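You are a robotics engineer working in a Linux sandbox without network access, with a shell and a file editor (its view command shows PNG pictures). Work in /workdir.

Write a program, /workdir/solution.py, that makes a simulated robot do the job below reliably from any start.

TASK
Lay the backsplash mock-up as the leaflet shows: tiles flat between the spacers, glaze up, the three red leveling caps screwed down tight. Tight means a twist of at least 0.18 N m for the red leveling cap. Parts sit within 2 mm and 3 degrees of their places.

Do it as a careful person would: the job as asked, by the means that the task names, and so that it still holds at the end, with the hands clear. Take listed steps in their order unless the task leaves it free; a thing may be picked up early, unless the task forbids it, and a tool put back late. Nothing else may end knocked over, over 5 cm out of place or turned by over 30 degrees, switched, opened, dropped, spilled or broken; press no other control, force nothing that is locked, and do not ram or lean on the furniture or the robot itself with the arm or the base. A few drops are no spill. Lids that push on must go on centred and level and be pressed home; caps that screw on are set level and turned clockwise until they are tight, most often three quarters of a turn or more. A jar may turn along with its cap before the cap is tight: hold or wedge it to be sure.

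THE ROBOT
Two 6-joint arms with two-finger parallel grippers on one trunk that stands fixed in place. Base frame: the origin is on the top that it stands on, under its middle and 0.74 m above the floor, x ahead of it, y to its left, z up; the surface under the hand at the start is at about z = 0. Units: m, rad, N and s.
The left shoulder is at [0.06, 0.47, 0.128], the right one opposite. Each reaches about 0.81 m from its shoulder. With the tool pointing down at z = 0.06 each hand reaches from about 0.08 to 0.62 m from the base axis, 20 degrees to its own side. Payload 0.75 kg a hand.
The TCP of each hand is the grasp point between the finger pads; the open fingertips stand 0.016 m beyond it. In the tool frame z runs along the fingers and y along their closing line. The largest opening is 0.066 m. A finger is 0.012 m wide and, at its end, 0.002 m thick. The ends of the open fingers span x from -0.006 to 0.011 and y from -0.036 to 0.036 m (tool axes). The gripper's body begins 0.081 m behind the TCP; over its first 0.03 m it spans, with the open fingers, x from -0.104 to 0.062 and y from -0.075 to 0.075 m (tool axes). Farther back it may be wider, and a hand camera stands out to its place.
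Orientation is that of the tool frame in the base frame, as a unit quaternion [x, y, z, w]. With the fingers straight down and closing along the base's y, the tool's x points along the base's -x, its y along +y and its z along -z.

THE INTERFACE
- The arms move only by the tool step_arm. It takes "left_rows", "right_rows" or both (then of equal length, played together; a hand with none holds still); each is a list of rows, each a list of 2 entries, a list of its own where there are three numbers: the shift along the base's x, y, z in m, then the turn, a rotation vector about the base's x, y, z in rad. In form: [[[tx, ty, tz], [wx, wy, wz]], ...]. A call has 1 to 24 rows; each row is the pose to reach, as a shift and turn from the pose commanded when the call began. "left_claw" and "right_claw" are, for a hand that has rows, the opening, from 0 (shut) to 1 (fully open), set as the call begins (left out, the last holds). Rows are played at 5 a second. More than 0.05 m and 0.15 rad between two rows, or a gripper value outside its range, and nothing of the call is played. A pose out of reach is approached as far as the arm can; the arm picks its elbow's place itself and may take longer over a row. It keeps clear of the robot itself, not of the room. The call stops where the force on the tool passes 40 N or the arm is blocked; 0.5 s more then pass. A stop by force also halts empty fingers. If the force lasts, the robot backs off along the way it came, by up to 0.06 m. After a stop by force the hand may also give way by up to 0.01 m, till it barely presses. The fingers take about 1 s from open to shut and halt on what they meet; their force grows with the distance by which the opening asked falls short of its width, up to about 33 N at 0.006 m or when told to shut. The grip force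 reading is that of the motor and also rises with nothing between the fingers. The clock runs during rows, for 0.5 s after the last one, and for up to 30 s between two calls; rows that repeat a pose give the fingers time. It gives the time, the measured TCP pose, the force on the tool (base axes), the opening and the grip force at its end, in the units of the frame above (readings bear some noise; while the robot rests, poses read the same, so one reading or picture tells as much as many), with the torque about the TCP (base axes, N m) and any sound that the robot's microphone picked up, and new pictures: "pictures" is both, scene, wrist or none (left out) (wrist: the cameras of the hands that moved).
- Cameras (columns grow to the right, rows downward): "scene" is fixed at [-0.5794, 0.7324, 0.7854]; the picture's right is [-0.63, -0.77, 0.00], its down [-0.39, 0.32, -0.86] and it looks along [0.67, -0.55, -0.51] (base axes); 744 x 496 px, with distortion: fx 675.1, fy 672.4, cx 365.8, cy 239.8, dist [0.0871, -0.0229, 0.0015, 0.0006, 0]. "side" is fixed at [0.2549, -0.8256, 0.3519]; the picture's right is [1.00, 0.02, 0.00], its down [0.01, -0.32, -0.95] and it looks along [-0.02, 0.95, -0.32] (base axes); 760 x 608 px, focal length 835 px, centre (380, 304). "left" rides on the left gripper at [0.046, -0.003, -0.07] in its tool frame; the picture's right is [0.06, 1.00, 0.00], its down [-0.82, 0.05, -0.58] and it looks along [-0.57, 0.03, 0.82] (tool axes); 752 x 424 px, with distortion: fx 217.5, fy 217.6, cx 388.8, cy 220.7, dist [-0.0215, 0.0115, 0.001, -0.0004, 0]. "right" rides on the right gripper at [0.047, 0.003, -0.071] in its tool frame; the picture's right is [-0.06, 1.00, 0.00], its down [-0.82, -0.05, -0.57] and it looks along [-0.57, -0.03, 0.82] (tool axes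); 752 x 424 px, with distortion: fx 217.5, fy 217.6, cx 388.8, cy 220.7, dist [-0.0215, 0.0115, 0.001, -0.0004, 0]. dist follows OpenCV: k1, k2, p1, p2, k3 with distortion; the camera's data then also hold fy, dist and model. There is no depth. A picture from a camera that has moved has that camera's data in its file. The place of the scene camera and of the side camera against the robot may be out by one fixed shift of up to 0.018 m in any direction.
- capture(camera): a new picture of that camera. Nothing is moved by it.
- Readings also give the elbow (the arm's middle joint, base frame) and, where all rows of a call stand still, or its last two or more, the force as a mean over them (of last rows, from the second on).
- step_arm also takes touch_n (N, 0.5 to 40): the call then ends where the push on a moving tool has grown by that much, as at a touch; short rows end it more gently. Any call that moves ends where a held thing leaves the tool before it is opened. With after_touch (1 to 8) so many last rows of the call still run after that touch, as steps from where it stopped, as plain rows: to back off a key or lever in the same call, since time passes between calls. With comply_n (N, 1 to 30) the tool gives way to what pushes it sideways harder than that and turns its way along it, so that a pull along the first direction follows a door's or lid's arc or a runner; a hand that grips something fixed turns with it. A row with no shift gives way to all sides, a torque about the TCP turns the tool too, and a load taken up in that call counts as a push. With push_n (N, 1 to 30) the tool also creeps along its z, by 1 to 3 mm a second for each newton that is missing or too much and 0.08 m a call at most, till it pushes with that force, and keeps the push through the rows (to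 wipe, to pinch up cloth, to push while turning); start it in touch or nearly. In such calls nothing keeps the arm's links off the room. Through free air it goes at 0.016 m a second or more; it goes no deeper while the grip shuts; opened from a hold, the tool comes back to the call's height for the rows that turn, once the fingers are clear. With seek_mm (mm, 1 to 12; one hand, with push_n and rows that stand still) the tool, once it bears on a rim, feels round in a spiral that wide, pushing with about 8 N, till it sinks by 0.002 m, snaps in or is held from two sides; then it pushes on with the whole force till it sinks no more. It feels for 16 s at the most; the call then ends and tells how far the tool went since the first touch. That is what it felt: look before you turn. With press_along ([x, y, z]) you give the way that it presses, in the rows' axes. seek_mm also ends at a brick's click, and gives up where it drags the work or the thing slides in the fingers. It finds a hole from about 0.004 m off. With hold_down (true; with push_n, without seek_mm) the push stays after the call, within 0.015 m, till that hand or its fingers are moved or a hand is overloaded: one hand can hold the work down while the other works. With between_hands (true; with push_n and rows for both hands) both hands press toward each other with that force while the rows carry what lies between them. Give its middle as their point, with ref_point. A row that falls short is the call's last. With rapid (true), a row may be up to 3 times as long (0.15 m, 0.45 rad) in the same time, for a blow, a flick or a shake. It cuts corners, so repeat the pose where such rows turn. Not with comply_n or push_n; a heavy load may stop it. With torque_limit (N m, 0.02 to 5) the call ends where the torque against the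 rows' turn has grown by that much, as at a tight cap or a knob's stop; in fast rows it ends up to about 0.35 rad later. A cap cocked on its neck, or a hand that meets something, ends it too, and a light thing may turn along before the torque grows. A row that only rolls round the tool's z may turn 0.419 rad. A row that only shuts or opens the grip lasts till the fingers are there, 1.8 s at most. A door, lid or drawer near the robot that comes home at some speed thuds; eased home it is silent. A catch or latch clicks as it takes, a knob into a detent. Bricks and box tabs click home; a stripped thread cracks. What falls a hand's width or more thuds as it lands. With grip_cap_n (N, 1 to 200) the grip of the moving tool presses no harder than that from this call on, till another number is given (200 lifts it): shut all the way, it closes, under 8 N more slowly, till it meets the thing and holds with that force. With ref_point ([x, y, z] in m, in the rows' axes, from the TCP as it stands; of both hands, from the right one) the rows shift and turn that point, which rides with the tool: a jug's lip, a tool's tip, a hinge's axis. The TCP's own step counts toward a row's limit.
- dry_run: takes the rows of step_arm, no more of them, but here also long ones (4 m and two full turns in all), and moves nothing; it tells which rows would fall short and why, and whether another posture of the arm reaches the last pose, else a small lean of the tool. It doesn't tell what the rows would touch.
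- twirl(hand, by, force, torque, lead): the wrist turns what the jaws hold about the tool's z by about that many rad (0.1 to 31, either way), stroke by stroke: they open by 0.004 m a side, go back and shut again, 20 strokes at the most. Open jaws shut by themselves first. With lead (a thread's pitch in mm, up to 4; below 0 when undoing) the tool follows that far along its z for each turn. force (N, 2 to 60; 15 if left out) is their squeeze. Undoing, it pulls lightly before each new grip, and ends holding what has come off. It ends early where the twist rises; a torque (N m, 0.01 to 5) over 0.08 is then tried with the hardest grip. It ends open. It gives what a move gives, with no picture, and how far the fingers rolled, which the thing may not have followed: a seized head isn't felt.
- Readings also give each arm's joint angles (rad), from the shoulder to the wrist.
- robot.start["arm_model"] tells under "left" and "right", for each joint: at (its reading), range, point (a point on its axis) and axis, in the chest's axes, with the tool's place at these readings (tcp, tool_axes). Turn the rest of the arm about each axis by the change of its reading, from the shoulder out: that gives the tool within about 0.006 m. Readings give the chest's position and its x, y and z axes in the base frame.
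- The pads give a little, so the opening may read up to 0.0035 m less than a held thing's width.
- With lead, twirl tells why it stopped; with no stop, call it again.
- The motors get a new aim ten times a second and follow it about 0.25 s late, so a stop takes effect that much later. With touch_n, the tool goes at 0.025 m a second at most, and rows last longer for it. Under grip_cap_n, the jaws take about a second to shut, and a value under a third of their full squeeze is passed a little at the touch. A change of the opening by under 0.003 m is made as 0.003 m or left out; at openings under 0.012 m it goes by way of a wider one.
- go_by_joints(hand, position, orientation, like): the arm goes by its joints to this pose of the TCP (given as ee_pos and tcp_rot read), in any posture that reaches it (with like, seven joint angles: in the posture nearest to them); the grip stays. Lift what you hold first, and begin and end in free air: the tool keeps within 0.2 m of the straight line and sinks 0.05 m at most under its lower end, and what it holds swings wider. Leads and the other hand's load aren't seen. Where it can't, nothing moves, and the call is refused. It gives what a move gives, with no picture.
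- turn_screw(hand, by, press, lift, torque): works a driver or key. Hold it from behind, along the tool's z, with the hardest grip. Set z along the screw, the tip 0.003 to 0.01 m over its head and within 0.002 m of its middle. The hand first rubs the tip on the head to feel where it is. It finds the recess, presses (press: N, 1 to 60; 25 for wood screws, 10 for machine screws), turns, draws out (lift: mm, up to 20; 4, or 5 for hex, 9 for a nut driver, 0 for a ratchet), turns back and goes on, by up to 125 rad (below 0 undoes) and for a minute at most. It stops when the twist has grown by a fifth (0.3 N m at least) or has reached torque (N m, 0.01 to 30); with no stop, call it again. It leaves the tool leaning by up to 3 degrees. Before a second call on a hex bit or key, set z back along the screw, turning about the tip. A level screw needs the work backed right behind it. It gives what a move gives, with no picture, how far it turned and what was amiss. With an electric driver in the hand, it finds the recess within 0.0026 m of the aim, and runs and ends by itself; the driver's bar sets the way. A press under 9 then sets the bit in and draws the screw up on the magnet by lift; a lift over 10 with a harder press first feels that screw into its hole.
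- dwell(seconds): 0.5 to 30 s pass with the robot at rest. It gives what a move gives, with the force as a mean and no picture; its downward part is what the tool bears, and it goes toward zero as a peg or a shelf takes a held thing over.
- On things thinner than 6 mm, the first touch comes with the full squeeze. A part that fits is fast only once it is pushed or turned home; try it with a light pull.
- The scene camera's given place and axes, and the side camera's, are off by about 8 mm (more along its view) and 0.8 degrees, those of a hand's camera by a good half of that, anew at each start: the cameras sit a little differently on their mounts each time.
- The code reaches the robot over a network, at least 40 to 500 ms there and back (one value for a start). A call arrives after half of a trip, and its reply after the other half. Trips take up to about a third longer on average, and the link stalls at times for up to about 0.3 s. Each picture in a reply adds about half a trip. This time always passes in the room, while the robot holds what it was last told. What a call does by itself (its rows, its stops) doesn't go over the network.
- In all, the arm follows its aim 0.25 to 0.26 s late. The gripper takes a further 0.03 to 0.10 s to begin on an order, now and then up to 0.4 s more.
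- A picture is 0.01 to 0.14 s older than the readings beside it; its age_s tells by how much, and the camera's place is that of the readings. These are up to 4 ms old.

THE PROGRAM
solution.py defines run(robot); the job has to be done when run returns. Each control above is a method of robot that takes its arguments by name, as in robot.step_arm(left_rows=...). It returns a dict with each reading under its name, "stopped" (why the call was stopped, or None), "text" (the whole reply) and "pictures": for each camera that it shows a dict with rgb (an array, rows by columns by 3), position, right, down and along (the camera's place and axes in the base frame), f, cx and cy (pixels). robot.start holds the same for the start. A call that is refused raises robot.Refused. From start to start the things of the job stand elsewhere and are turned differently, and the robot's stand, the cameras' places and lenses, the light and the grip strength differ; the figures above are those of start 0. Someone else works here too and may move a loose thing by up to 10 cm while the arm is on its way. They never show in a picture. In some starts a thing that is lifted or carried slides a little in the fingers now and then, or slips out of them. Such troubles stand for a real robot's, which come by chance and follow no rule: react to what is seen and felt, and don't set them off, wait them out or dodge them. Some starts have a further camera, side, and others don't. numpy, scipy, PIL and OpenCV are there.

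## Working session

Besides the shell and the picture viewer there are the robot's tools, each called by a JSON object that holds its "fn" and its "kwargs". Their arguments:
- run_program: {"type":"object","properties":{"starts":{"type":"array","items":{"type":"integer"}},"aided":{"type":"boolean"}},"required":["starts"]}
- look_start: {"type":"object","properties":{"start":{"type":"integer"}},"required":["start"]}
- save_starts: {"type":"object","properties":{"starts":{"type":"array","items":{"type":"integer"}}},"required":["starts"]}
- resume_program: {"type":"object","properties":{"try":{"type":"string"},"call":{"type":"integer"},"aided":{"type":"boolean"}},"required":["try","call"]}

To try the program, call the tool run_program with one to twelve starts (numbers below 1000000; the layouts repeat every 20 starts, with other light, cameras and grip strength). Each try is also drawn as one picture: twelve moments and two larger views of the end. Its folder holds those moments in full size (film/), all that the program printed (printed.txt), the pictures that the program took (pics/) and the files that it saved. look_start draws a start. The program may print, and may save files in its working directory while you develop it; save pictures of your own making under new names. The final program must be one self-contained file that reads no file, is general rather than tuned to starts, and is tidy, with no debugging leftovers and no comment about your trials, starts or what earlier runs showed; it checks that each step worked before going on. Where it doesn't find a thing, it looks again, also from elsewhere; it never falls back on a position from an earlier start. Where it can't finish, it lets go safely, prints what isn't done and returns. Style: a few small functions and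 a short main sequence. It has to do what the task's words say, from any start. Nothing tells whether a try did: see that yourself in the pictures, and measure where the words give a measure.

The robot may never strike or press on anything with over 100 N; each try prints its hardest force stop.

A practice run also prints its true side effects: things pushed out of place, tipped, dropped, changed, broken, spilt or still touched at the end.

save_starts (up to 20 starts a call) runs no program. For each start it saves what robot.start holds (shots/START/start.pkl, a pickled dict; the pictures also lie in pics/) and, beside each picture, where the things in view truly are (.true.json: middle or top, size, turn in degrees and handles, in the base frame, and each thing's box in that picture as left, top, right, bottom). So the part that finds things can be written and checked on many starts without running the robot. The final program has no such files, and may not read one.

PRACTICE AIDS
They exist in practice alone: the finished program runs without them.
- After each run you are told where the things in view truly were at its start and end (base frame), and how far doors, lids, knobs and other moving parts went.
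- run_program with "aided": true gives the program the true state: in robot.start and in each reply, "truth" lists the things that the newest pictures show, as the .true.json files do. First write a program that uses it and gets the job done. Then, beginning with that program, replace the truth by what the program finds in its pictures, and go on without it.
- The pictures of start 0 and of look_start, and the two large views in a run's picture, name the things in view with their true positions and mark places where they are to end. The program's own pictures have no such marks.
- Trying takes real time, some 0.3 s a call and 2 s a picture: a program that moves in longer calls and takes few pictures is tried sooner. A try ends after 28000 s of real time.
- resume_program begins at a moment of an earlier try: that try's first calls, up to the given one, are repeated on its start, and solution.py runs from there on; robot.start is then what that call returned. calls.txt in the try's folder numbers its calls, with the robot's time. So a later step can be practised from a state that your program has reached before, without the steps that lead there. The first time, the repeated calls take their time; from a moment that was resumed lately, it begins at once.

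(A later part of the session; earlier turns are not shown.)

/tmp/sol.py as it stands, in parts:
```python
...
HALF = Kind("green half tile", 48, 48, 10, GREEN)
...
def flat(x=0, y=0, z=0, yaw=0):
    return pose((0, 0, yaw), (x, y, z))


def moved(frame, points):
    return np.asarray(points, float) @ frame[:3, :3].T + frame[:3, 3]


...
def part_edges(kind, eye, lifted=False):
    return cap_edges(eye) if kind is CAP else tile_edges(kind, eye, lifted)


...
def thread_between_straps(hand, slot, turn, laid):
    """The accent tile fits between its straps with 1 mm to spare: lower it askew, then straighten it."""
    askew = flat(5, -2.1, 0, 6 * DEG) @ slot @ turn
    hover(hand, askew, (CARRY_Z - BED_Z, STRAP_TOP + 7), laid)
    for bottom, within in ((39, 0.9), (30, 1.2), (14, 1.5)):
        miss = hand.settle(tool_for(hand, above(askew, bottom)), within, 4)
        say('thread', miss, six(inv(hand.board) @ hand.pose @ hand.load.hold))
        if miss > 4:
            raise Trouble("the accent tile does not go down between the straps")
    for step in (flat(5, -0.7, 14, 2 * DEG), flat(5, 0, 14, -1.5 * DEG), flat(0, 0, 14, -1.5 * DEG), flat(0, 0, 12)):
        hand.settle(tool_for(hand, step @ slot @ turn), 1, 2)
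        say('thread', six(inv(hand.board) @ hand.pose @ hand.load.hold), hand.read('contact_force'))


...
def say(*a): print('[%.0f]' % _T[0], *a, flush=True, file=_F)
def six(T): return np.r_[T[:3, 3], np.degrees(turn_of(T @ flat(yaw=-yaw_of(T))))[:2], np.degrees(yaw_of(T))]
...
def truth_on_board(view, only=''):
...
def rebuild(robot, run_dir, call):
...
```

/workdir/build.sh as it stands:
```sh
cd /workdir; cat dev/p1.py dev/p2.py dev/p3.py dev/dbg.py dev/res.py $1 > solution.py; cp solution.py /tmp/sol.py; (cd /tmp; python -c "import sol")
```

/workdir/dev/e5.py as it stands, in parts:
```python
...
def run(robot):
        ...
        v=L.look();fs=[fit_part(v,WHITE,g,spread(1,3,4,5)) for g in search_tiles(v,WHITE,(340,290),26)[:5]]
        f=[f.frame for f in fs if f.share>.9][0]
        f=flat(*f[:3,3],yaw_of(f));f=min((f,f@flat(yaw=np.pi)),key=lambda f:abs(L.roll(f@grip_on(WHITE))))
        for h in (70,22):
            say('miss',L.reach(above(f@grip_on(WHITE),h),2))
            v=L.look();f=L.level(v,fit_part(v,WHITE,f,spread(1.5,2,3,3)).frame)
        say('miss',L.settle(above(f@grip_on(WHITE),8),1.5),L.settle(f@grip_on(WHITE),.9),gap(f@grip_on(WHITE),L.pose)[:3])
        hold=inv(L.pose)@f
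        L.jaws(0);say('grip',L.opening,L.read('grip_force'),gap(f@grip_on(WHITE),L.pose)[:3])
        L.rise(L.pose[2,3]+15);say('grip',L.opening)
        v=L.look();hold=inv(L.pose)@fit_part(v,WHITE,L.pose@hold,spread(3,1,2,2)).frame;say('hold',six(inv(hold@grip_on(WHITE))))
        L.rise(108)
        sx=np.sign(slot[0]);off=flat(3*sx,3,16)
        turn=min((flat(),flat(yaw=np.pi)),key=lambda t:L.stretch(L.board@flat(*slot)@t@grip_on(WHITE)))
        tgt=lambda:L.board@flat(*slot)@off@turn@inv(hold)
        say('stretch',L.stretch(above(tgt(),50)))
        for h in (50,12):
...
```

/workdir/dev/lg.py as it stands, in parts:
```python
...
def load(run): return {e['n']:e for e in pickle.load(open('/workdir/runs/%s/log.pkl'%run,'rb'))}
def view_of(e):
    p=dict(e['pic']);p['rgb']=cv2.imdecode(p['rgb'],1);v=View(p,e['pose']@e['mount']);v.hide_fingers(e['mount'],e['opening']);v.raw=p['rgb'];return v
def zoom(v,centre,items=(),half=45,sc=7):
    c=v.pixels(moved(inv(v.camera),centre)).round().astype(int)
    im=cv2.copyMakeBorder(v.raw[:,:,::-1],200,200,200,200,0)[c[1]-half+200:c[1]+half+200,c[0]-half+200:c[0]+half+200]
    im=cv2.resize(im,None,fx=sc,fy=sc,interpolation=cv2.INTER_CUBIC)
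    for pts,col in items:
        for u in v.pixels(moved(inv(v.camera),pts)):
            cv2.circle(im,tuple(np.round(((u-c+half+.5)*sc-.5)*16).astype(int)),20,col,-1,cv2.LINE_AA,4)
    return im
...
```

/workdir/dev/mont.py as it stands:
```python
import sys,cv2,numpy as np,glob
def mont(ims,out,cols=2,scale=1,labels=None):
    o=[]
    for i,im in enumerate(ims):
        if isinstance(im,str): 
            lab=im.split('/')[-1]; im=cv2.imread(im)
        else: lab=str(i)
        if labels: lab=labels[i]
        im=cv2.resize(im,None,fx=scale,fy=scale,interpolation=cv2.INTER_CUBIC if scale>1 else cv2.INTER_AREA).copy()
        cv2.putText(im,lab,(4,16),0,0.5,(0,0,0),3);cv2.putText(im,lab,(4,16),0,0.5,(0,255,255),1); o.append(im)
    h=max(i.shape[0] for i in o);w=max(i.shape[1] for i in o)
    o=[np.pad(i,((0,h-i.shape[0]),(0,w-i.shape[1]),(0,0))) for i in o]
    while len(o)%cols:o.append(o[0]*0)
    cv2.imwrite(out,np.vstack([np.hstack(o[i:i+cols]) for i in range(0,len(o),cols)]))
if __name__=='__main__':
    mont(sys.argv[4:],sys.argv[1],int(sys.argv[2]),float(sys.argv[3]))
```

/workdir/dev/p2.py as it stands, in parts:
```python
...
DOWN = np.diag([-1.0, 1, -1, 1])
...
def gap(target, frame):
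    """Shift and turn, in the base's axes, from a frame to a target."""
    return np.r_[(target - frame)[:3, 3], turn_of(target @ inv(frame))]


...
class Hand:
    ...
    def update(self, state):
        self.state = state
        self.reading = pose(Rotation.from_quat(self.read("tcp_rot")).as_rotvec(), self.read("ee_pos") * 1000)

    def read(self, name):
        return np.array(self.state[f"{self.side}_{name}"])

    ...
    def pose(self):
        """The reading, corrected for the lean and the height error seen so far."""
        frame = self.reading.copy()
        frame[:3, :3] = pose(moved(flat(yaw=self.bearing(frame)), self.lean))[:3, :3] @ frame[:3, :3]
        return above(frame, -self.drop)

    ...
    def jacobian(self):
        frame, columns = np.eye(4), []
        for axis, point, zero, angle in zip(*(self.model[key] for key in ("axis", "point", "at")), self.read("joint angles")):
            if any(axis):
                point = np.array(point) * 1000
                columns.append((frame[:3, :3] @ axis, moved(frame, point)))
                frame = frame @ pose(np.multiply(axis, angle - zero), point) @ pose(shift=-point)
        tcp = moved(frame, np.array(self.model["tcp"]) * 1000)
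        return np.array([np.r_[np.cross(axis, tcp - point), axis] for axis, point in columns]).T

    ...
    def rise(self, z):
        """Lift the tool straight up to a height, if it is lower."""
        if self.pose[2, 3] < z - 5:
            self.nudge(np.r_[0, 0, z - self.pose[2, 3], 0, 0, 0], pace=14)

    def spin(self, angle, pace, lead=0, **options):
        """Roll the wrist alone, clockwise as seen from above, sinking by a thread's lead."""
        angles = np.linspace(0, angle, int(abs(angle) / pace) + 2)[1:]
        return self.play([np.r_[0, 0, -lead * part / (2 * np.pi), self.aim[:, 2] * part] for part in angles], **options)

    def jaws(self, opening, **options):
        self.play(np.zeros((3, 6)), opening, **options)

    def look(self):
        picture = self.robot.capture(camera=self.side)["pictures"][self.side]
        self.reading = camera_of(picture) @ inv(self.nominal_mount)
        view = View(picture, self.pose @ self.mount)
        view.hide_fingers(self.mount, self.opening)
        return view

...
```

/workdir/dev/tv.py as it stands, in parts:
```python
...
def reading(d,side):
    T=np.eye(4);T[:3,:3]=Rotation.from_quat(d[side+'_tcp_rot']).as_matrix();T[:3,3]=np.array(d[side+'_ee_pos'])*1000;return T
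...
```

{"fn": "resume_program", "kwargs": {"try": "009_start0", "call": 235, "aided": true}}

```text
start 0: the program ran to its end; ended at 413 s after 73 calls; force stops 0; side effects: none; picture: runs/012_start0/film.png
truly, at the start (base frame, m): tile backer board middle [0.29, 0.007, 0.032], turned -94.0 degrees; white field tile middle [0.226, 0.373, 0.021], turned -92.0 degrees; white field tile middle [0.222, 0.241, 0.021], turned -92.0 degrees; white field tile middle [0.303, 0.238, 0.021], turned -92.0 degrees; white field tile middle [0.39, 0.367, 0.021], turned -92.0 degrees; green accent tile middle [0.308, 0.37, 0.021], turned -92.0 degrees; green half tile middle [0.337, -0.251, 0.021], turned 140.0 degrees; green half tile middle [0.341, -0.326, 0.021], turned -96.0 degrees; red leveling cap middle [0.269, -0.203, 0.026], turned -96.0 degrees; red leveling cap middle [0.261, -0.274, 0.026], turned -96.0 degrees; red leveling cap middle [0.253, -0.346, 0.026], turned -96.0 degrees; black accent tile middle [0.385, 0.235, 0.021], turned -92.0 degrees; small tile carrier middle [0.306, -0.279, 0.008], turned -96.0 degrees; wide tile carrier middle [0.306, 0.304, 0.008], turned -92.0 degrees; tile leaflet middle [0.56, -0.038, 0.133], turned -86.0 degrees; orange crew t-shirt middle [0.507, -0.418, 0.044], its own corners (two of the hem, then the upper outer ends) [[0.413, -0.425, 0.003], [0.517, -0.399, 0.002], [0.426, -0.546, 0.012], [0.438, -0.358, 0.001]], the middle of its top edge [0.617, -0.449, 0.005], 12% lying open
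truly, at the end (base frame, m): tile backer board middle [0.286, -0.002, 0.032], turned -96.0 degrees; white field tile middle [0.226, 0.373, 0.021], turned -92.0 degrees; white field tile middle [0.348, 0.043, 0.035], turned -96.0 degrees; white field tile middle [0.336, -0.058, 0.035], turned -96.0 degrees; white field tile middle [0.39, 0.367, 0.021], turned -92.0 degrees; green accent tile middle [0.292, -0.003, 0.035], turned -96.0 degrees; green half tile middle [0.3, 0.073, 0.035], turned -6.0 degrees; green half tile middle [0.341, -0.326, 0.021], turned -96.0 degrees; red leveling cap middle [0.317, -0.005, 0.056], turned 32.0 degrees; red leveling cap middle [0.261, -0.274, 0.026], turned -96.0 degrees; red leveling cap middle [0.253, -0.346, 0.026], turned -96.0 degrees; tile leaflet middle [0.56, -0.038, 0.133], turned -86.0 degrees; wide tile carrier middle [0.306, 0.304, 0.008], turned -92.0 degrees; black accent tile middle [0.385, 0.235, 0.021], turned -92.0 degrees; small tile carrier middle [0.306, -0.279, 0.008], turned -96.0 degrees
```

```bash
cd /workdir; tail -n +14 runs/012_start0/say.txt | cut -c1-220
```

```text
[327] hold [ 0.2  0.1  0.7 -0.1 -1.1 -0.0] 25.8
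[327]  #5 c256 board [294.5  14.7  29.6  -0.2  -0.2 -94.1] d [ 0.4  2.7 -0.4  0.2 -0.1 -0.5] h379 0.79
[330]  #6 c259 leveling cap [ 321.3   12.4  106.1    0.1    0.2 -153.9] d [-0.1  0.0  0.2 -0.1 -0.3  0.0] h54 1.00
[330] hold [ 0.2  0.1  0.8 -0.2 -0.8 -0.0] 25.8
[330]  #6 c259 board [294.0  14.8  30.1   0.1   0.1 -93.9] d [ 0.1 -0.3  0.1 -0.1  0.0  0.1] h357 0.78
[334] over c263 [ -0.4   0.7  25.6  -0.4  -0.5 -59.6] roll 145 [ 5.2 10.6  0.5] [-10.0   4.0  -3.0] 25.8 -2.51 aim [-0.5  0.6  0.1]
[335] on c264 [ -0.6  -0.5  15.1  -0.4   0.2 -59.5] roll 145 [-0.1  4.0  1.8] [-12.0   3.0  -2.0] 25.8 -2.512 aim [-2.3  1.4  0.0]
[339] turned c265 [ -1.8  -1.5   7.0  -1.4  -4.8 156.5] roll 1 [-3.6 -5.7  4.5] [31.0 16.0  8.0] 25.6 0.012 aim [ 2.6 -0.0 -0.7]
[344] turned c266 [-1.0 -0.3  4.6 -4.4 -1.3 11.3] roll -144 [2.8 7.9 5.5] [ 1.0 -9.0  0.0] 26.200000000000003 2.513 aim [-1.1 -2.8 -0.7]
[344]    truth red leveling cap [-0.2 26.3 33.0] -141.0 0 [0.047, 0.08] board [0.29, 0.007, 0.032] -94.0
[346] opened c268 [ 0.8  0.2  1.4 -4.2 -1.6 10.6] roll -145 [2.9 5.0 0.7] [-15.0  14.0  -1.0] 60.199999999999996 2.524 aim [-0.8 -2.6  0.1]
[349] back c269 [  2.2   2.2  -5.5  -1.0  -2.0 -59.9] roll 145 [ 5.6 10.6  0.0] [-15.0   2.0   1.0] 60.199999999999996 -2.506 aim [-0.2  0.6  0.6]
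[349]    truth red leveling cap [-0.2 26.3 33.0] -141.0 0 [0.047, 0.08] board [0.29, 0.007, 0.032] -94.0
[349]  #8 c270 board [293.9  14.5  29.6   0.1   0.1 -93.6] d [ 0.3 -0.2 -0.4 -0.1  0.1  0.3] h386 0.76
[349]  #8 c270 leveling cap [319.4  12.9  80.9  -0.0  -0.0 -93.6] d [-0.1 -0.0  3.9  0.0 -0.0  0.0] h65 1.00
[349] cap [-0.1 -0.0  7.9  0.0 -0.0  0.0]
[352] settled c273 [ -0.1   0.3   8.3   0.1   0.5 -59.5] roll 145 [4.7 9.4 0.0] [-7.0 16.0 -1.0] 60.199999999999996 -2.513 aim [-0.6  0.2 -0.0]
[354] shut c274 [ -0.8  -1.5   9.0   0.2   0.7 -59.4] roll 145 [ 1.9  5.4 -1.5] [ 8.0 -2.0  1.0] 26.4 -2.513 aim [-0.9  0.2 -0.2]
[358] turned c275 [  1.2  -1.8   8.3  -0.5  -4.9 156.4] roll 1 [-3.4 -7.2 -4.6] [30.0 15.0 10.0] 26.4 0.012 aim [-0.0  0.0  0.0]
[362] turned c276 [ 0.4 -2.0  8.7 -0.9 -8.8 11.5] roll -144 [ -5.9 -11.1  -6.0] [ 21.0 -16.0   8.0] 26.4 2.546 aim [ 0.0  0.0 -0.0]
[362]    truth red leveling cap [ 0.8 26.4 31.0] -71.0 0 [0.044, 0.077] board [0.289, 0.004, 0.032] -94.0
[364] opened c278 [ 1.1  2.0 14.0 -0.9 -8.5 10.7] roll -144 [-3.6 -7.0 -2.6] [14.0 -9.0  1.0] 59.5 2.552 aim [-0.3  0.2  0.8]
[368] back c279 [  1.4   2.9   5.4   0.0 -11.2 -60.4] roll 145 [ 5.6 13.1  0.1] [-17.0   4.0   0.0] 59.5 -2.496 aim [2.4 1.1 1.3]
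[368]    truth red leveling cap [ 0.8 26.4 31.0] -71.0 0 [0.044, 0.077] board [0.289, 0.004, 0.032] -94.0
[368]  #10 c280 board [293.3  11.6  29.4   0.0  -0.2 -94.7] d [ 2.9 -0.5 -0.6  0.2  0.0 -1.1] h407 0.78
[368]  #10 c280 leveling cap [318.6   9.6  78.6  -0.0   0.1 -94.7] d [-0.1  0.0  1.6 -0.1 -0.0  0.0] h66 0.99
[368] cap [-0.1  0.0  5.6 -0.1 -0.0  0.0]
[371] settled c282 [ -0.4  -0.4   6.1   0.1   0.1 -59.9] roll 144 [ 2.6  6.2 -0.5] [ 4.0 -6.0  2.0] 59.5 -2.485 aim [2.2 1.1 1.5]
[373] shut c283 [ -1.0  -1.8   6.3   0.1   0.1 -59.8] roll 144 [ 3.4  5.9 -1.4] [1.0 0.0 1.0] 26.0 -2.485 aim [2.2 1.1 1.4]
[377] turned c284 [  1.1  -1.3   5.4  -3.6  -1.3 156.4] roll -0 [-0.4 -0.3 -1.2] [-20.0 -46.0   9.0] 26.200000000000003 -0.002 aim [-0.0  0.0 -0.0]
[381] turned c285 [ 1.0 -1.6  5.4 -3.2 -5.5 11.4] roll -145 [-5.7 -9.8 -6.2] [ 36.0 -63.0  11.0] 26.200000000000003 2.546 aim [-0.0 -0.0  0.0]
[381]    truth red leveling cap [-0.7 26.3 28.0] 8.9 0 [0.042, 0.075] board [0.288, 0.001, 0.032] -95.0
[383] opened c287 [ 0.4 -0.0  7.6 -3.3 -5.4 11.1] roll -145 [-1.3 -2.6 -2.1] [12.0 -8.0  3.0] 60.199999999999996 2.552 aim [-0.2  0.0  0.3]
[386] back c288 [  0.5   0.5   1.9  -2.2  -7.8 -59.8] roll 144 [ 6.1 11.7  0.5] [-13.0   5.0  -2.0] 60.199999999999996 -2.491 aim [2.4 1.0 0.8]
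[386]    truth red leveling cap [-0.7 26.3 28.0] 8.9 0 [0.042, 0.075] board [0.288, 0.001, 0.032] -95.0
[386]  #12 c289 board [291.8   9.0  30.0  -0.1   0.1 -95.4] d [ 2.7 -1.1  0.0 -0.1 -0.1 -0.7] h410 0.78
[386]  #12 c289 leveling cap [317.1   6.7  76.0  -0.1   0.0 -95.4] d [-0.0 -0.1 -1.0 -0.0 -0.1  0.0] h64 0.96
[386] cap [-0.0 -0.1  3.0 -0.0 -0.1  0.0]
[389] settled c291 [  0.5   0.9   2.3  -0.2   0.1 -60.0] roll 143 [ 4.3  9.8 -0.6] [-18.0   0.0   3.0] 60.199999999999996 -2.475 aim [2.5 0.8 1.0]
[391] shut c292 [ -1.3  -1.3   2.9  -0.0   0.6 -59.8] roll 143 [ 3.9  7.7 -1.1] [-13.0  -1.0  -4.0] 26.4 -2.473 aim [1.9 1.0 0.8]
[395] turned c293 [  3.0  -2.0   1.6  -3.4  -1.4 156.3] roll -1 [ 1.1  1.3 -1.2] [-25.0 -32.0   7.0] 26.8 0.014 aim [-0.0  0.0 -0.0]
[398] STOP right stopped in row 14 (right hand): the torque grew by the amount asked; the commanded pose is now the measured one
[398] turned c294 [ 1.9 -2.5  3.4 -1.9 -4.8 55.3] roll -102 [-1.6 -3.4  1.5] [ 23.0 -29.0  -4.0] 27.0 1.799 aim [-0.0 -0.0 -0.0]
[398]    truth red leveling cap [-0.3 26.4 27.0] 137.0 0 [0.04, 0.073] board [0.286, -0.002, 0.032] -96.0
[400] dwell c296 [ 1.9 -2.5  3.4 -2.0 -4.8 55.5] roll -102 [-1.1 -2.4  1.0] [ 29.0 -21.0  -2.0] 27.0 1.796 aim [-0.0 -0.1 -0.3]
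[404] STOP right stopped in row 10 (right hand): the torque grew by the amount asked; the commanded pose is now the measured one
[404] again c297 [ 1.1 -3.2  3.3 -1.4 -4.7 37.6] roll -120 [0.9 0.7 1.7] [ -1.0 -21.0  -3.0] 26.0 2.117 aim [-0.0 -0.0 -0.0]
[404]    truth red leveling cap [-0.3 26.4 26.0] 128.9 0 [0.04, 0.073] board [0.286, -0.002, 0.032] -96.0
[405] dwell c299 [ 1.1 -3.2  3.3 -1.4 -4.7 37.6] roll -120 [0.6 1.0 2.0] [  2.0 -20.0  -4.0] 26.0 2.117 aim [-0.0 -0.0 -0.0]
[407] STOP right stopped in row 4 (right hand): the torque grew by the amount asked; the commanded pose is now the measured one
[407] again c300 [ 1.0 -3.3  3.4 -1.1 -4.8 35.0] roll -122 [0.8 2.9 3.9] [-14.0 -27.0 -26.0] 26.0 2.161 aim [-0.0  0.0 -0.0]
[407]    truth red leveling cap [-0.3 26.4 26.0] 127.9 0 [0.04, 0.073] board [0.286, -0.002, 0.032] -96.0
[408] dwell c302 [ 1.0 -3.3  3.4 -1.1 -4.8 35.3] roll -122 [1.1 3.8 2.1] [ -7.0 -41.0 -22.0] 26.0 2.159 aim [ 0.0 -0.0 -0.3]
[410] STOP right stopped in row 4 (right hand): the torque grew by the amount asked; the commanded pose is now the measured one
[410] again c303 [ 0.8 -3.5  3.4 -1.0 -4.8 33.9] roll -123 [1.4 2.7 2.3] [-14.0 -29.0 -15.0] 26.0 2.183 aim [ 0.0  0.0 -0.0]
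[410]    truth red leveling cap [-0.3 26.4 26.0] 127.9 0 [0.04, 0.073] board [0.286, -0.002, 0.032] -96.0
[412] opened c305 [ 0.9 -4.0  3.6 -1.1 -4.9 35.1] roll -122 [-2.1 -4.6 -1.3] [  8.0 -11.0  -2.0] 60.0 2.164 aim [ 0.1 -0.2 -1.2]
[413]    truth red leveling cap [-0.3 26.4 26.0] 127.9 0 [0.04, 0.073] board [0.286, -0.002, 0.032] -96.0
[413] real 196 cpu 3
```

```bash
cd /workdir; cat > dev/e8.py <<'EOF'
def job(robot):
    hands = rebuild(robot, '009_start0', 235); hand = hands[1]; robot.calls = 303
    def rep(tag):
        say(tag, 'c%d' % hand.robot.calls, six(hand.pose), hand.read('contact_force'), hand.read('moment') * 100, hand.opening, hand.read('grip_force'), hand.read('joint angles')[6], [l for l in hand.state['text'].split('\n') if not l.startswith(('left', 'right', 'chest', 't:'))])
    for i in range(14):
        hand.spin(.06, 0.03); rep('turn')
        if i % 2: truth_on_board(hand.look(), 'cap')
    hand.jaws(60); rep('opened'); truth_on_board(hand.look(), 'cap')
    hand.rise(150)
    np.set_printoptions(precision=3)
    for h in hands:
        t = flat(280, np.sign(h.shoulder[1]) * 250, 200) @ pose((0.03, -0.04, 0)) @ DOWN
        h.update(robot.go_by_joints(hand=h.side, position=list(t[:3, 3] / 1000), orientation=list(Rotation.from_matrix(t[:3, :3]).as_quat()), like=list(h.read('joint angles'))))
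        say('gone', gap(t, h.reading), h.read('joint angles'), [l for l in h.state['text'].split('\n') if not l.startswith(('left', 'right', 'chest', 't:'))]); h.aim = t[:3, :3]
        for a in (1.2, 1.2, -2.4, -2.4, 2.4):
            h.spin(a, 0.4); say('spun', gap(t, h.reading)[:3], h.reading[:3, 2], h.read('joint angles'))
_run = job
EOF
sh build.sh dev/e8.py
```

```text
(no output)
```

{"fn": "resume_program", "kwargs": {"try": "012_start0", "call": 303, "aided": true}}

```text
start 0: the program ran to its end; ended at 455 s after 36 calls; force stops 0; side effects: none; picture: runs/013_start0/film.png
truly, at the start (base frame, m): tile backer board middle [0.29, 0.007, 0.032], turned -94.0 degrees; white field tile middle [0.226, 0.373, 0.021], turned -92.0 degrees; white field tile middle [0.222, 0.241, 0.021], turned -92.0 degrees; white field tile middle [0.303, 0.238, 0.021], turned -92.0 degrees; white field tile middle [0.39, 0.367, 0.021], turned -92.0 degrees; green accent tile middle [0.308, 0.37, 0.021], turned -92.0 degrees; green half tile middle [0.337, -0.251, 0.021], turned 140.0 degrees; green half tile middle [0.341, -0.326, 0.021], turned -96.0 degrees; red leveling cap middle [0.269, -0.203, 0.026], turned -96.0 degrees; red leveling cap middle [0.261, -0.274, 0.026], turned -96.0 degrees; red leveling cap middle [0.253, -0.346, 0.026], turned -96.0 degrees; black accent tile middle [0.385, 0.235, 0.021], turned -92.0 degrees; small tile carrier middle [0.306, -0.279, 0.008], turned -96.0 degrees; wide tile carrier middle [0.306, 0.304, 0.008], turned -92.0 degrees; tile leaflet middle [0.56, -0.038, 0.133], turned -86.0 degrees; orange crew t-shirt middle [0.507, -0.418, 0.044], its own corners (two of the hem, then the upper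 outer ends) [[0.413, -0.425, 0.003], [0.517, -0.399, 0.002], [0.426, -0.546, 0.012], [0.438, -0.358, 0.001]], the middle of its top edge [0.617, -0.449, 0.005], 12% lying open
truly, at the end (base frame, m): tile backer board middle [0.283, -0.008, 0.032], turned -98.0 degrees; white field tile middle [0.226, 0.373, 0.021], turned -92.0 degrees; white field tile middle [0.346, 0.034, 0.035], turned -98.0 degrees; white field tile middle [0.331, -0.067, 0.035], turned -98.0 degrees; white field tile middle [0.39, 0.367, 0.021], turned -92.0 degrees; green accent tile middle [0.288, -0.009, 0.035], turned -98.0 degrees; green half tile middle [0.299, 0.066, 0.035], turned -8.0 degrees; green half tile middle [0.341, -0.326, 0.021], turned -96.0 degrees; red leveling cap middle [0.313, -0.013, 0.056], turned 28.0 degrees; red leveling cap middle [0.261, -0.274, 0.026], turned -96.0 degrees; red leveling cap middle [0.253, -0.346, 0.026], turned -96.0 degrees; small tile carrier middle [0.306, -0.279, 0.008], turned -96.0 degrees; wide tile carrier middle [0.306, 0.304, 0.008], turned -92.0 degrees; black accent tile middle [0.385, 0.235, 0.021], turned -92.0 degrees; orange crew t-shirt middle [0.507, -0.418, 0.044], its own corners (two of the hem, then the upper outer ends) [[0.413, -0.425, 0.003], [0.517, -0.399, 0.002], [0.426, -0.546, 0.012], [0.438, -0.358, 0.001]], the middle of its top edge [0.617, -0.449, 0.005], 12% lying open; tile leaflet middle [0.56, -0.038, 0.133], turned -86.0 degrees
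```

```bash
cd /workdir; cat runs/013_start0/say.txt | cut -c1-260
```

```text
[410] STOP left stopped in row 4 (right hand): the torque grew by the amount asked; the commanded pose is now the measured one
[410] STOP right stopped in row 4 (right hand): the torque grew by the amount asked; the commanded pose is now the measured one
[411] turn c304 [ 313.7    6.4   75.2   84.3 -155.1  118.6] [-0.4 -2.3  0.5] [22.0 -2.0 33.0] 26.0 32.9 2.183 []
[412] turn c305 [ 313.6    6.6   75.3   77.8 -158.8  116.2] [-2.2 -3.5  0.6] [13.0 -8.0 47.0] 26.0 33.4 2.227 []
[412]    truth red leveling cap [-0.3 26.4 26.0] 127.0 0 [0.04, 0.073] board [0.286, -0.002, 0.032] -96.0
[414] turn c307 [ 313.4    7.3   75.2   67.4 -163.8  112.4] [ 2.1  2.0 -0.4] [11.0  0.0 46.0] 26.200000000000003 32.8 2.293 []
[415] turn c308 [ 313.3    8.4   75.3   53.4 -169.5  107.5] [2.8 6.9 0.8] [ -5.0 -13.0  18.0] 26.0 32.9 2.381 []
[415]    truth red leveling cap [-0.3 26.4 26.0] 127.0 0 [0.04, 0.073] board [0.286, -0.002, 0.032] -96.0
[417] turn c310 [ 313.1    8.7   75.3   44.2 -172.3  104.4] [1.4 1.8 0.6] [11.0 -3.0 22.0] 25.6 32.2 2.435 []
[418] turn c311 [ 312.9    9.2   75.1   33.9 -175.0  101.0] [ 2.8  4.5 -0.2] [16.0 -4.0 28.0] 25.5 33.3 2.496 []
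[418]    truth red leveling cap [-0.2 25.4 26.0] 127.0 0 [0.04, 0.073] board [0.286, -0.003, 0.032] -96.0
[420] turn c313 [ 313.0    9.7   74.9   25.1 -176.8   98.1] [4.5 9.1 0.0] [ 2.0  4.0 37.0] 25.1 33.0 2.546 []
[421] turn c314 [ 313.3    9.9   74.8   16.6 -178.1   95.3] [4.1 7.2 0.1] [ 0.0  7.0 39.0] 25.1 33.0 2.595 []
[421]    truth red leveling cap [-0.7 25.4 26.0] 127.0 0 [0.04, 0.073] board [0.286, -0.003, 0.032] -97.0
[423] turn c316 [ 312.7    9.0   74.6    6.8 -178.7   92.2] [ 0.5 -0.5  0.5] [29.0  3.0 51.0] 24.7 32.8 2.649 []
[424] turn c317 [ 313.2    9.7   74.6   -9.0 -179.2   87.1] [ 5.7 10.0  0.4] [ 1.0 11.0 22.0] 24.5 32.7 2.738 []
[424]    truth red leveling cap [-0.7 25.4 26.0] 125.9 0 [0.04, 0.073] board [0.285, -0.005, 0.032] -97.0
[426] turn c319 [ 313.2    8.7   74.7  -23.4 -178.2   82.5] [1.9 1.5 0.3] [13.0  2.0  3.0] 23.599999999999998 32.9 2.819 []
[427] turn c320 [313.7   9.0  74.7  32.8 176.7  79.5] [ 1.3  2.8 -0.1] [ 7.0 12.0 12.0] 23.0 32.3 2.869 []
[427]    truth red leveling cap [-0.2 25.5 26.0] 125.9 0 [0.04, 0.073] board [0.284, -0.006, 0.032] -98.0
[429] turn c322 [313.6   7.9  74.2  42.2 174.3  76.4] [-0.5 -0.9  0.1] [19.0  3.0 19.0] 22.599999999999998 32.9 2.925 []
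[430] turn c323 [314.1   7.7  74.2  52.5 171.0  72.9] [0.2 1.0 0.7] [18.0  5.0 21.0] 22.0 33.6 2.985 []
[430]    truth red leveling cap [ 0.8 25.7 26.0] 125.9 0 [0.04, 0.073] board [0.283, -0.008, 0.032] -98.0
[432] opened c325 [313.7   6.8  74.5  56.6 169.6  71.5] [-0.6 -1.1 -0.3] [20.0 -1.0  3.0] 60.0 0.2 3.009 []
[432]    truth red leveling cap [ 0.8 25.7 26.0] 125.9 0 [0.04, 0.073] board [0.283, -0.008, 0.032] -98.0
[436] gone [ 0.500 -1.300  0.500 -0.000 -0.010  0.004] [ 0.810 -0.157  0.000  1.843 -0.040  1.457  0.810] []
[437] spun [ 0.700 -0.700  1.800] [ 0.035  0.034 -0.999] [ 0.817 -0.154  0.000  1.845 -0.049  1.454 -0.375]
[438] spun [ 0.600 -0.800  2.000] [ 0.033  0.037 -0.999] [ 0.817 -0.154  0.000  1.847 -0.051  1.452 -1.569]
[440] spun [ 0.500 -0.600  2.800] [ 0.034  0.036 -0.999] [ 0.817 -0.152  0.000  1.847 -0.049  1.452  0.819]
[442] spun [ 0.100 -0.500  3.100] [ 0.030  0.034 -0.999] [ 0.815 -0.152  0.000  1.847 -0.047  1.450  3.060]
[444] spun [-0.400 -2.000  4.100] [ 0.029  0.042 -0.999] [ 0.812 -0.148  0.000  1.847 -0.049  1.454  0.670]
[447] gone [-0.400 -0.600  6.500  0.024 -0.014 -0.002] [ 0.794 -0.164  0.000  1.869 -0.014  1.412  0.792] []
[448] spun [-0.100 -0.700  6.500] [ 0.023  0.013 -1.000] [ 0.791 -0.168  0.000  1.874 -0.007  1.407  1.981]
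[449] spun [-0.500 -0.100  6.200] [ 0.025  0.016 -1.000] [ 0.789 -0.169  0.000  1.876 -0.007  1.405  3.056]
[451] spun [-0.600  0.800  6.300] [ 0.029  0.014 -0.999] [ 0.789 -0.171  0.000  1.876 -0.010  1.407  0.670]
[453] spun [-0.800  1.000  6.800] [ 0.028  0.016 -0.999] [ 0.787 -0.171  0.000  1.880 -0.009  1.403 -1.731]
[455] spun [0.200 1.400 6.900] [ 0.029  0.014 -0.999] [ 0.791 -0.171  0.000  1.880 -0.010  1.407  0.654]
[455] real 87 cpu 1
```

```bash
cd /workdir; grep -h "TROUBLE" -B2 runs/009_start16/printed.txt runs/009_start5/printed.txt | cut -c1-160 | head -40; python - <<'EOF'
exec(open('/workdir/dev/lg.py').read())
L=load('009_start0');ims=[]
for n in (30,34,42):
    v=view_of(L[n]);f=L[n]['fits'][0];T=f[-1][0];e=part_edges(HALF,moved(inv(T),v.camera[:3,3]),True)
    ims.append(zoom(v,moved(T,(0,0,0)),[(moved(T,e[::3,:3]),(0,0,255))],100,3))
for run in ('009_start16','009_start5'):
    L=load(run);k=0
    for n,l in L.items():
        f=l['fits'][0] if l['fits'] else None
        if f and f[0]=='green half tile' and f[-1][2]<.55 and k<3:
            k+=1;v=view_of(l);T=f[-1][0];e=part_edges(HALF,moved(inv(T),v.camera[:3,3]),True);print(run,n,f[-1][1:])
            ims.append(zoom(v,moved(T,(0,0,0)),[(moved(T,e[::3,:3]),(0,0,255))],100,3))
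mont(ims,'/workdir/pics/a.png',3)
EOF
```

```text
[167] thread [ 3.4  1.2 22.7  0.1 -0.4 -0.8] [ 6.1 -8.8 -5.0]
[168] miss 4.493727642857934 [-4.5 -0.2 10.6  0.7 -0.1 -1.7]
[168] TROUBLE the green accent tile does not get down to its slot
--
[288]  #37 c235 board [315.6  23.6  29.4   0.4  -0.2  -5.5] d [-4.6  1.3 -0.6  0.4 -0.1 -0.6] h189 0.79
[289]  #38 c237 green half tile [251.8  54.0  60.9   1.9  -0.4  84.4] d [ 0.3  0.4 -1.0 -0.2 -1.9 -0.3] h44 0.37
[289] TROUBLE the green half tile has slipped in the fingers
--
[370]  #48 c293 green half tile [252.3  51.4  49.0   0.1   0.5 -90.8] d [ 1.0 -0.1 -1.0 -0.5  0.0 -0.0] h78 0.63
[374]  #49 c298 green half tile [252.7  51.8  49.4   0.5   0.8 -91.0] d [-0.3  0.4  0.4 -0.3  0.4 -0.2] h65 0.52
[374] TROUBLE the green half tile is not where it was seen
--
[389]  #51 c307 green half tile [253.5  53.6  47.5   0.1  -0.4  84.0] d [-1.9  7.0  1.7 -0.2  1.6 -0.1] h89 0.72
[392]  #52 c310 green half tile [254.0  52.7  49.1  -0.5  -0.3  84.1] d [-0.9 -0.6  1.5  0.0  0.6  0.1] h63 0.51
[392] TROUBLE the green half tile is not where it was seen
--
[225] hold [-0.1 -0.1  0.7 -0.6  0.0 -0.3] 46.9
[230]  #35 c203 green half tile [376.1 -20.1 101.1  -1.4  -0.3  80.5] d [ 0.2  0.0 -0.0 -0.2  1.5 -0.7] h39 0.34
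[230] TROUBLE the green half tile has slipped in the fingers
--
[267] hold [ 0.7  0.1 -0.1  0.2  0.2  0.1] 46.9
[275]  #42 c239 green half tile [374.6 -21.3  94.6  -0.5  -0.2  80.8] d [ 0.0  0.1 -0.3 -0.3  0.2 -0.4] h31 0.27
[275] TROUBLE the green half tile has slipped in the fingers
--
[310] hold [ 0.5 -0.0 -0.5 -0.1  0.1  0.1] 46.9
[318]  #49 c276 green half tile [373.6 -24.7  95.4   2.2  -0.6  81.2] d [-2.3  0.5  1.0 -0.4 -2.7  0.0] h41 0.36
[318] TROUBLE the green half tile has slipped in the fingers
009_start16 38 (np.float64(44.16738616095649), np.float64(0.3680615513413041))
009_start16 39 (np.float64(29.35240989261204), np.float64(0.23671298300493582))
009_start16 40 (np.float64(22.554428736368813), np.float64(0.18189055432555495))
009_start5 35 (np.float64(39.95875369177925), np.float64(0.3415278093314466))
009_start5 37 (np.float64(22.685540941026474), np.float64(0.2100513050095044))
009_start5 42 (np.float64(31.78750228881836), np.float64(0.27168805375058425))
```

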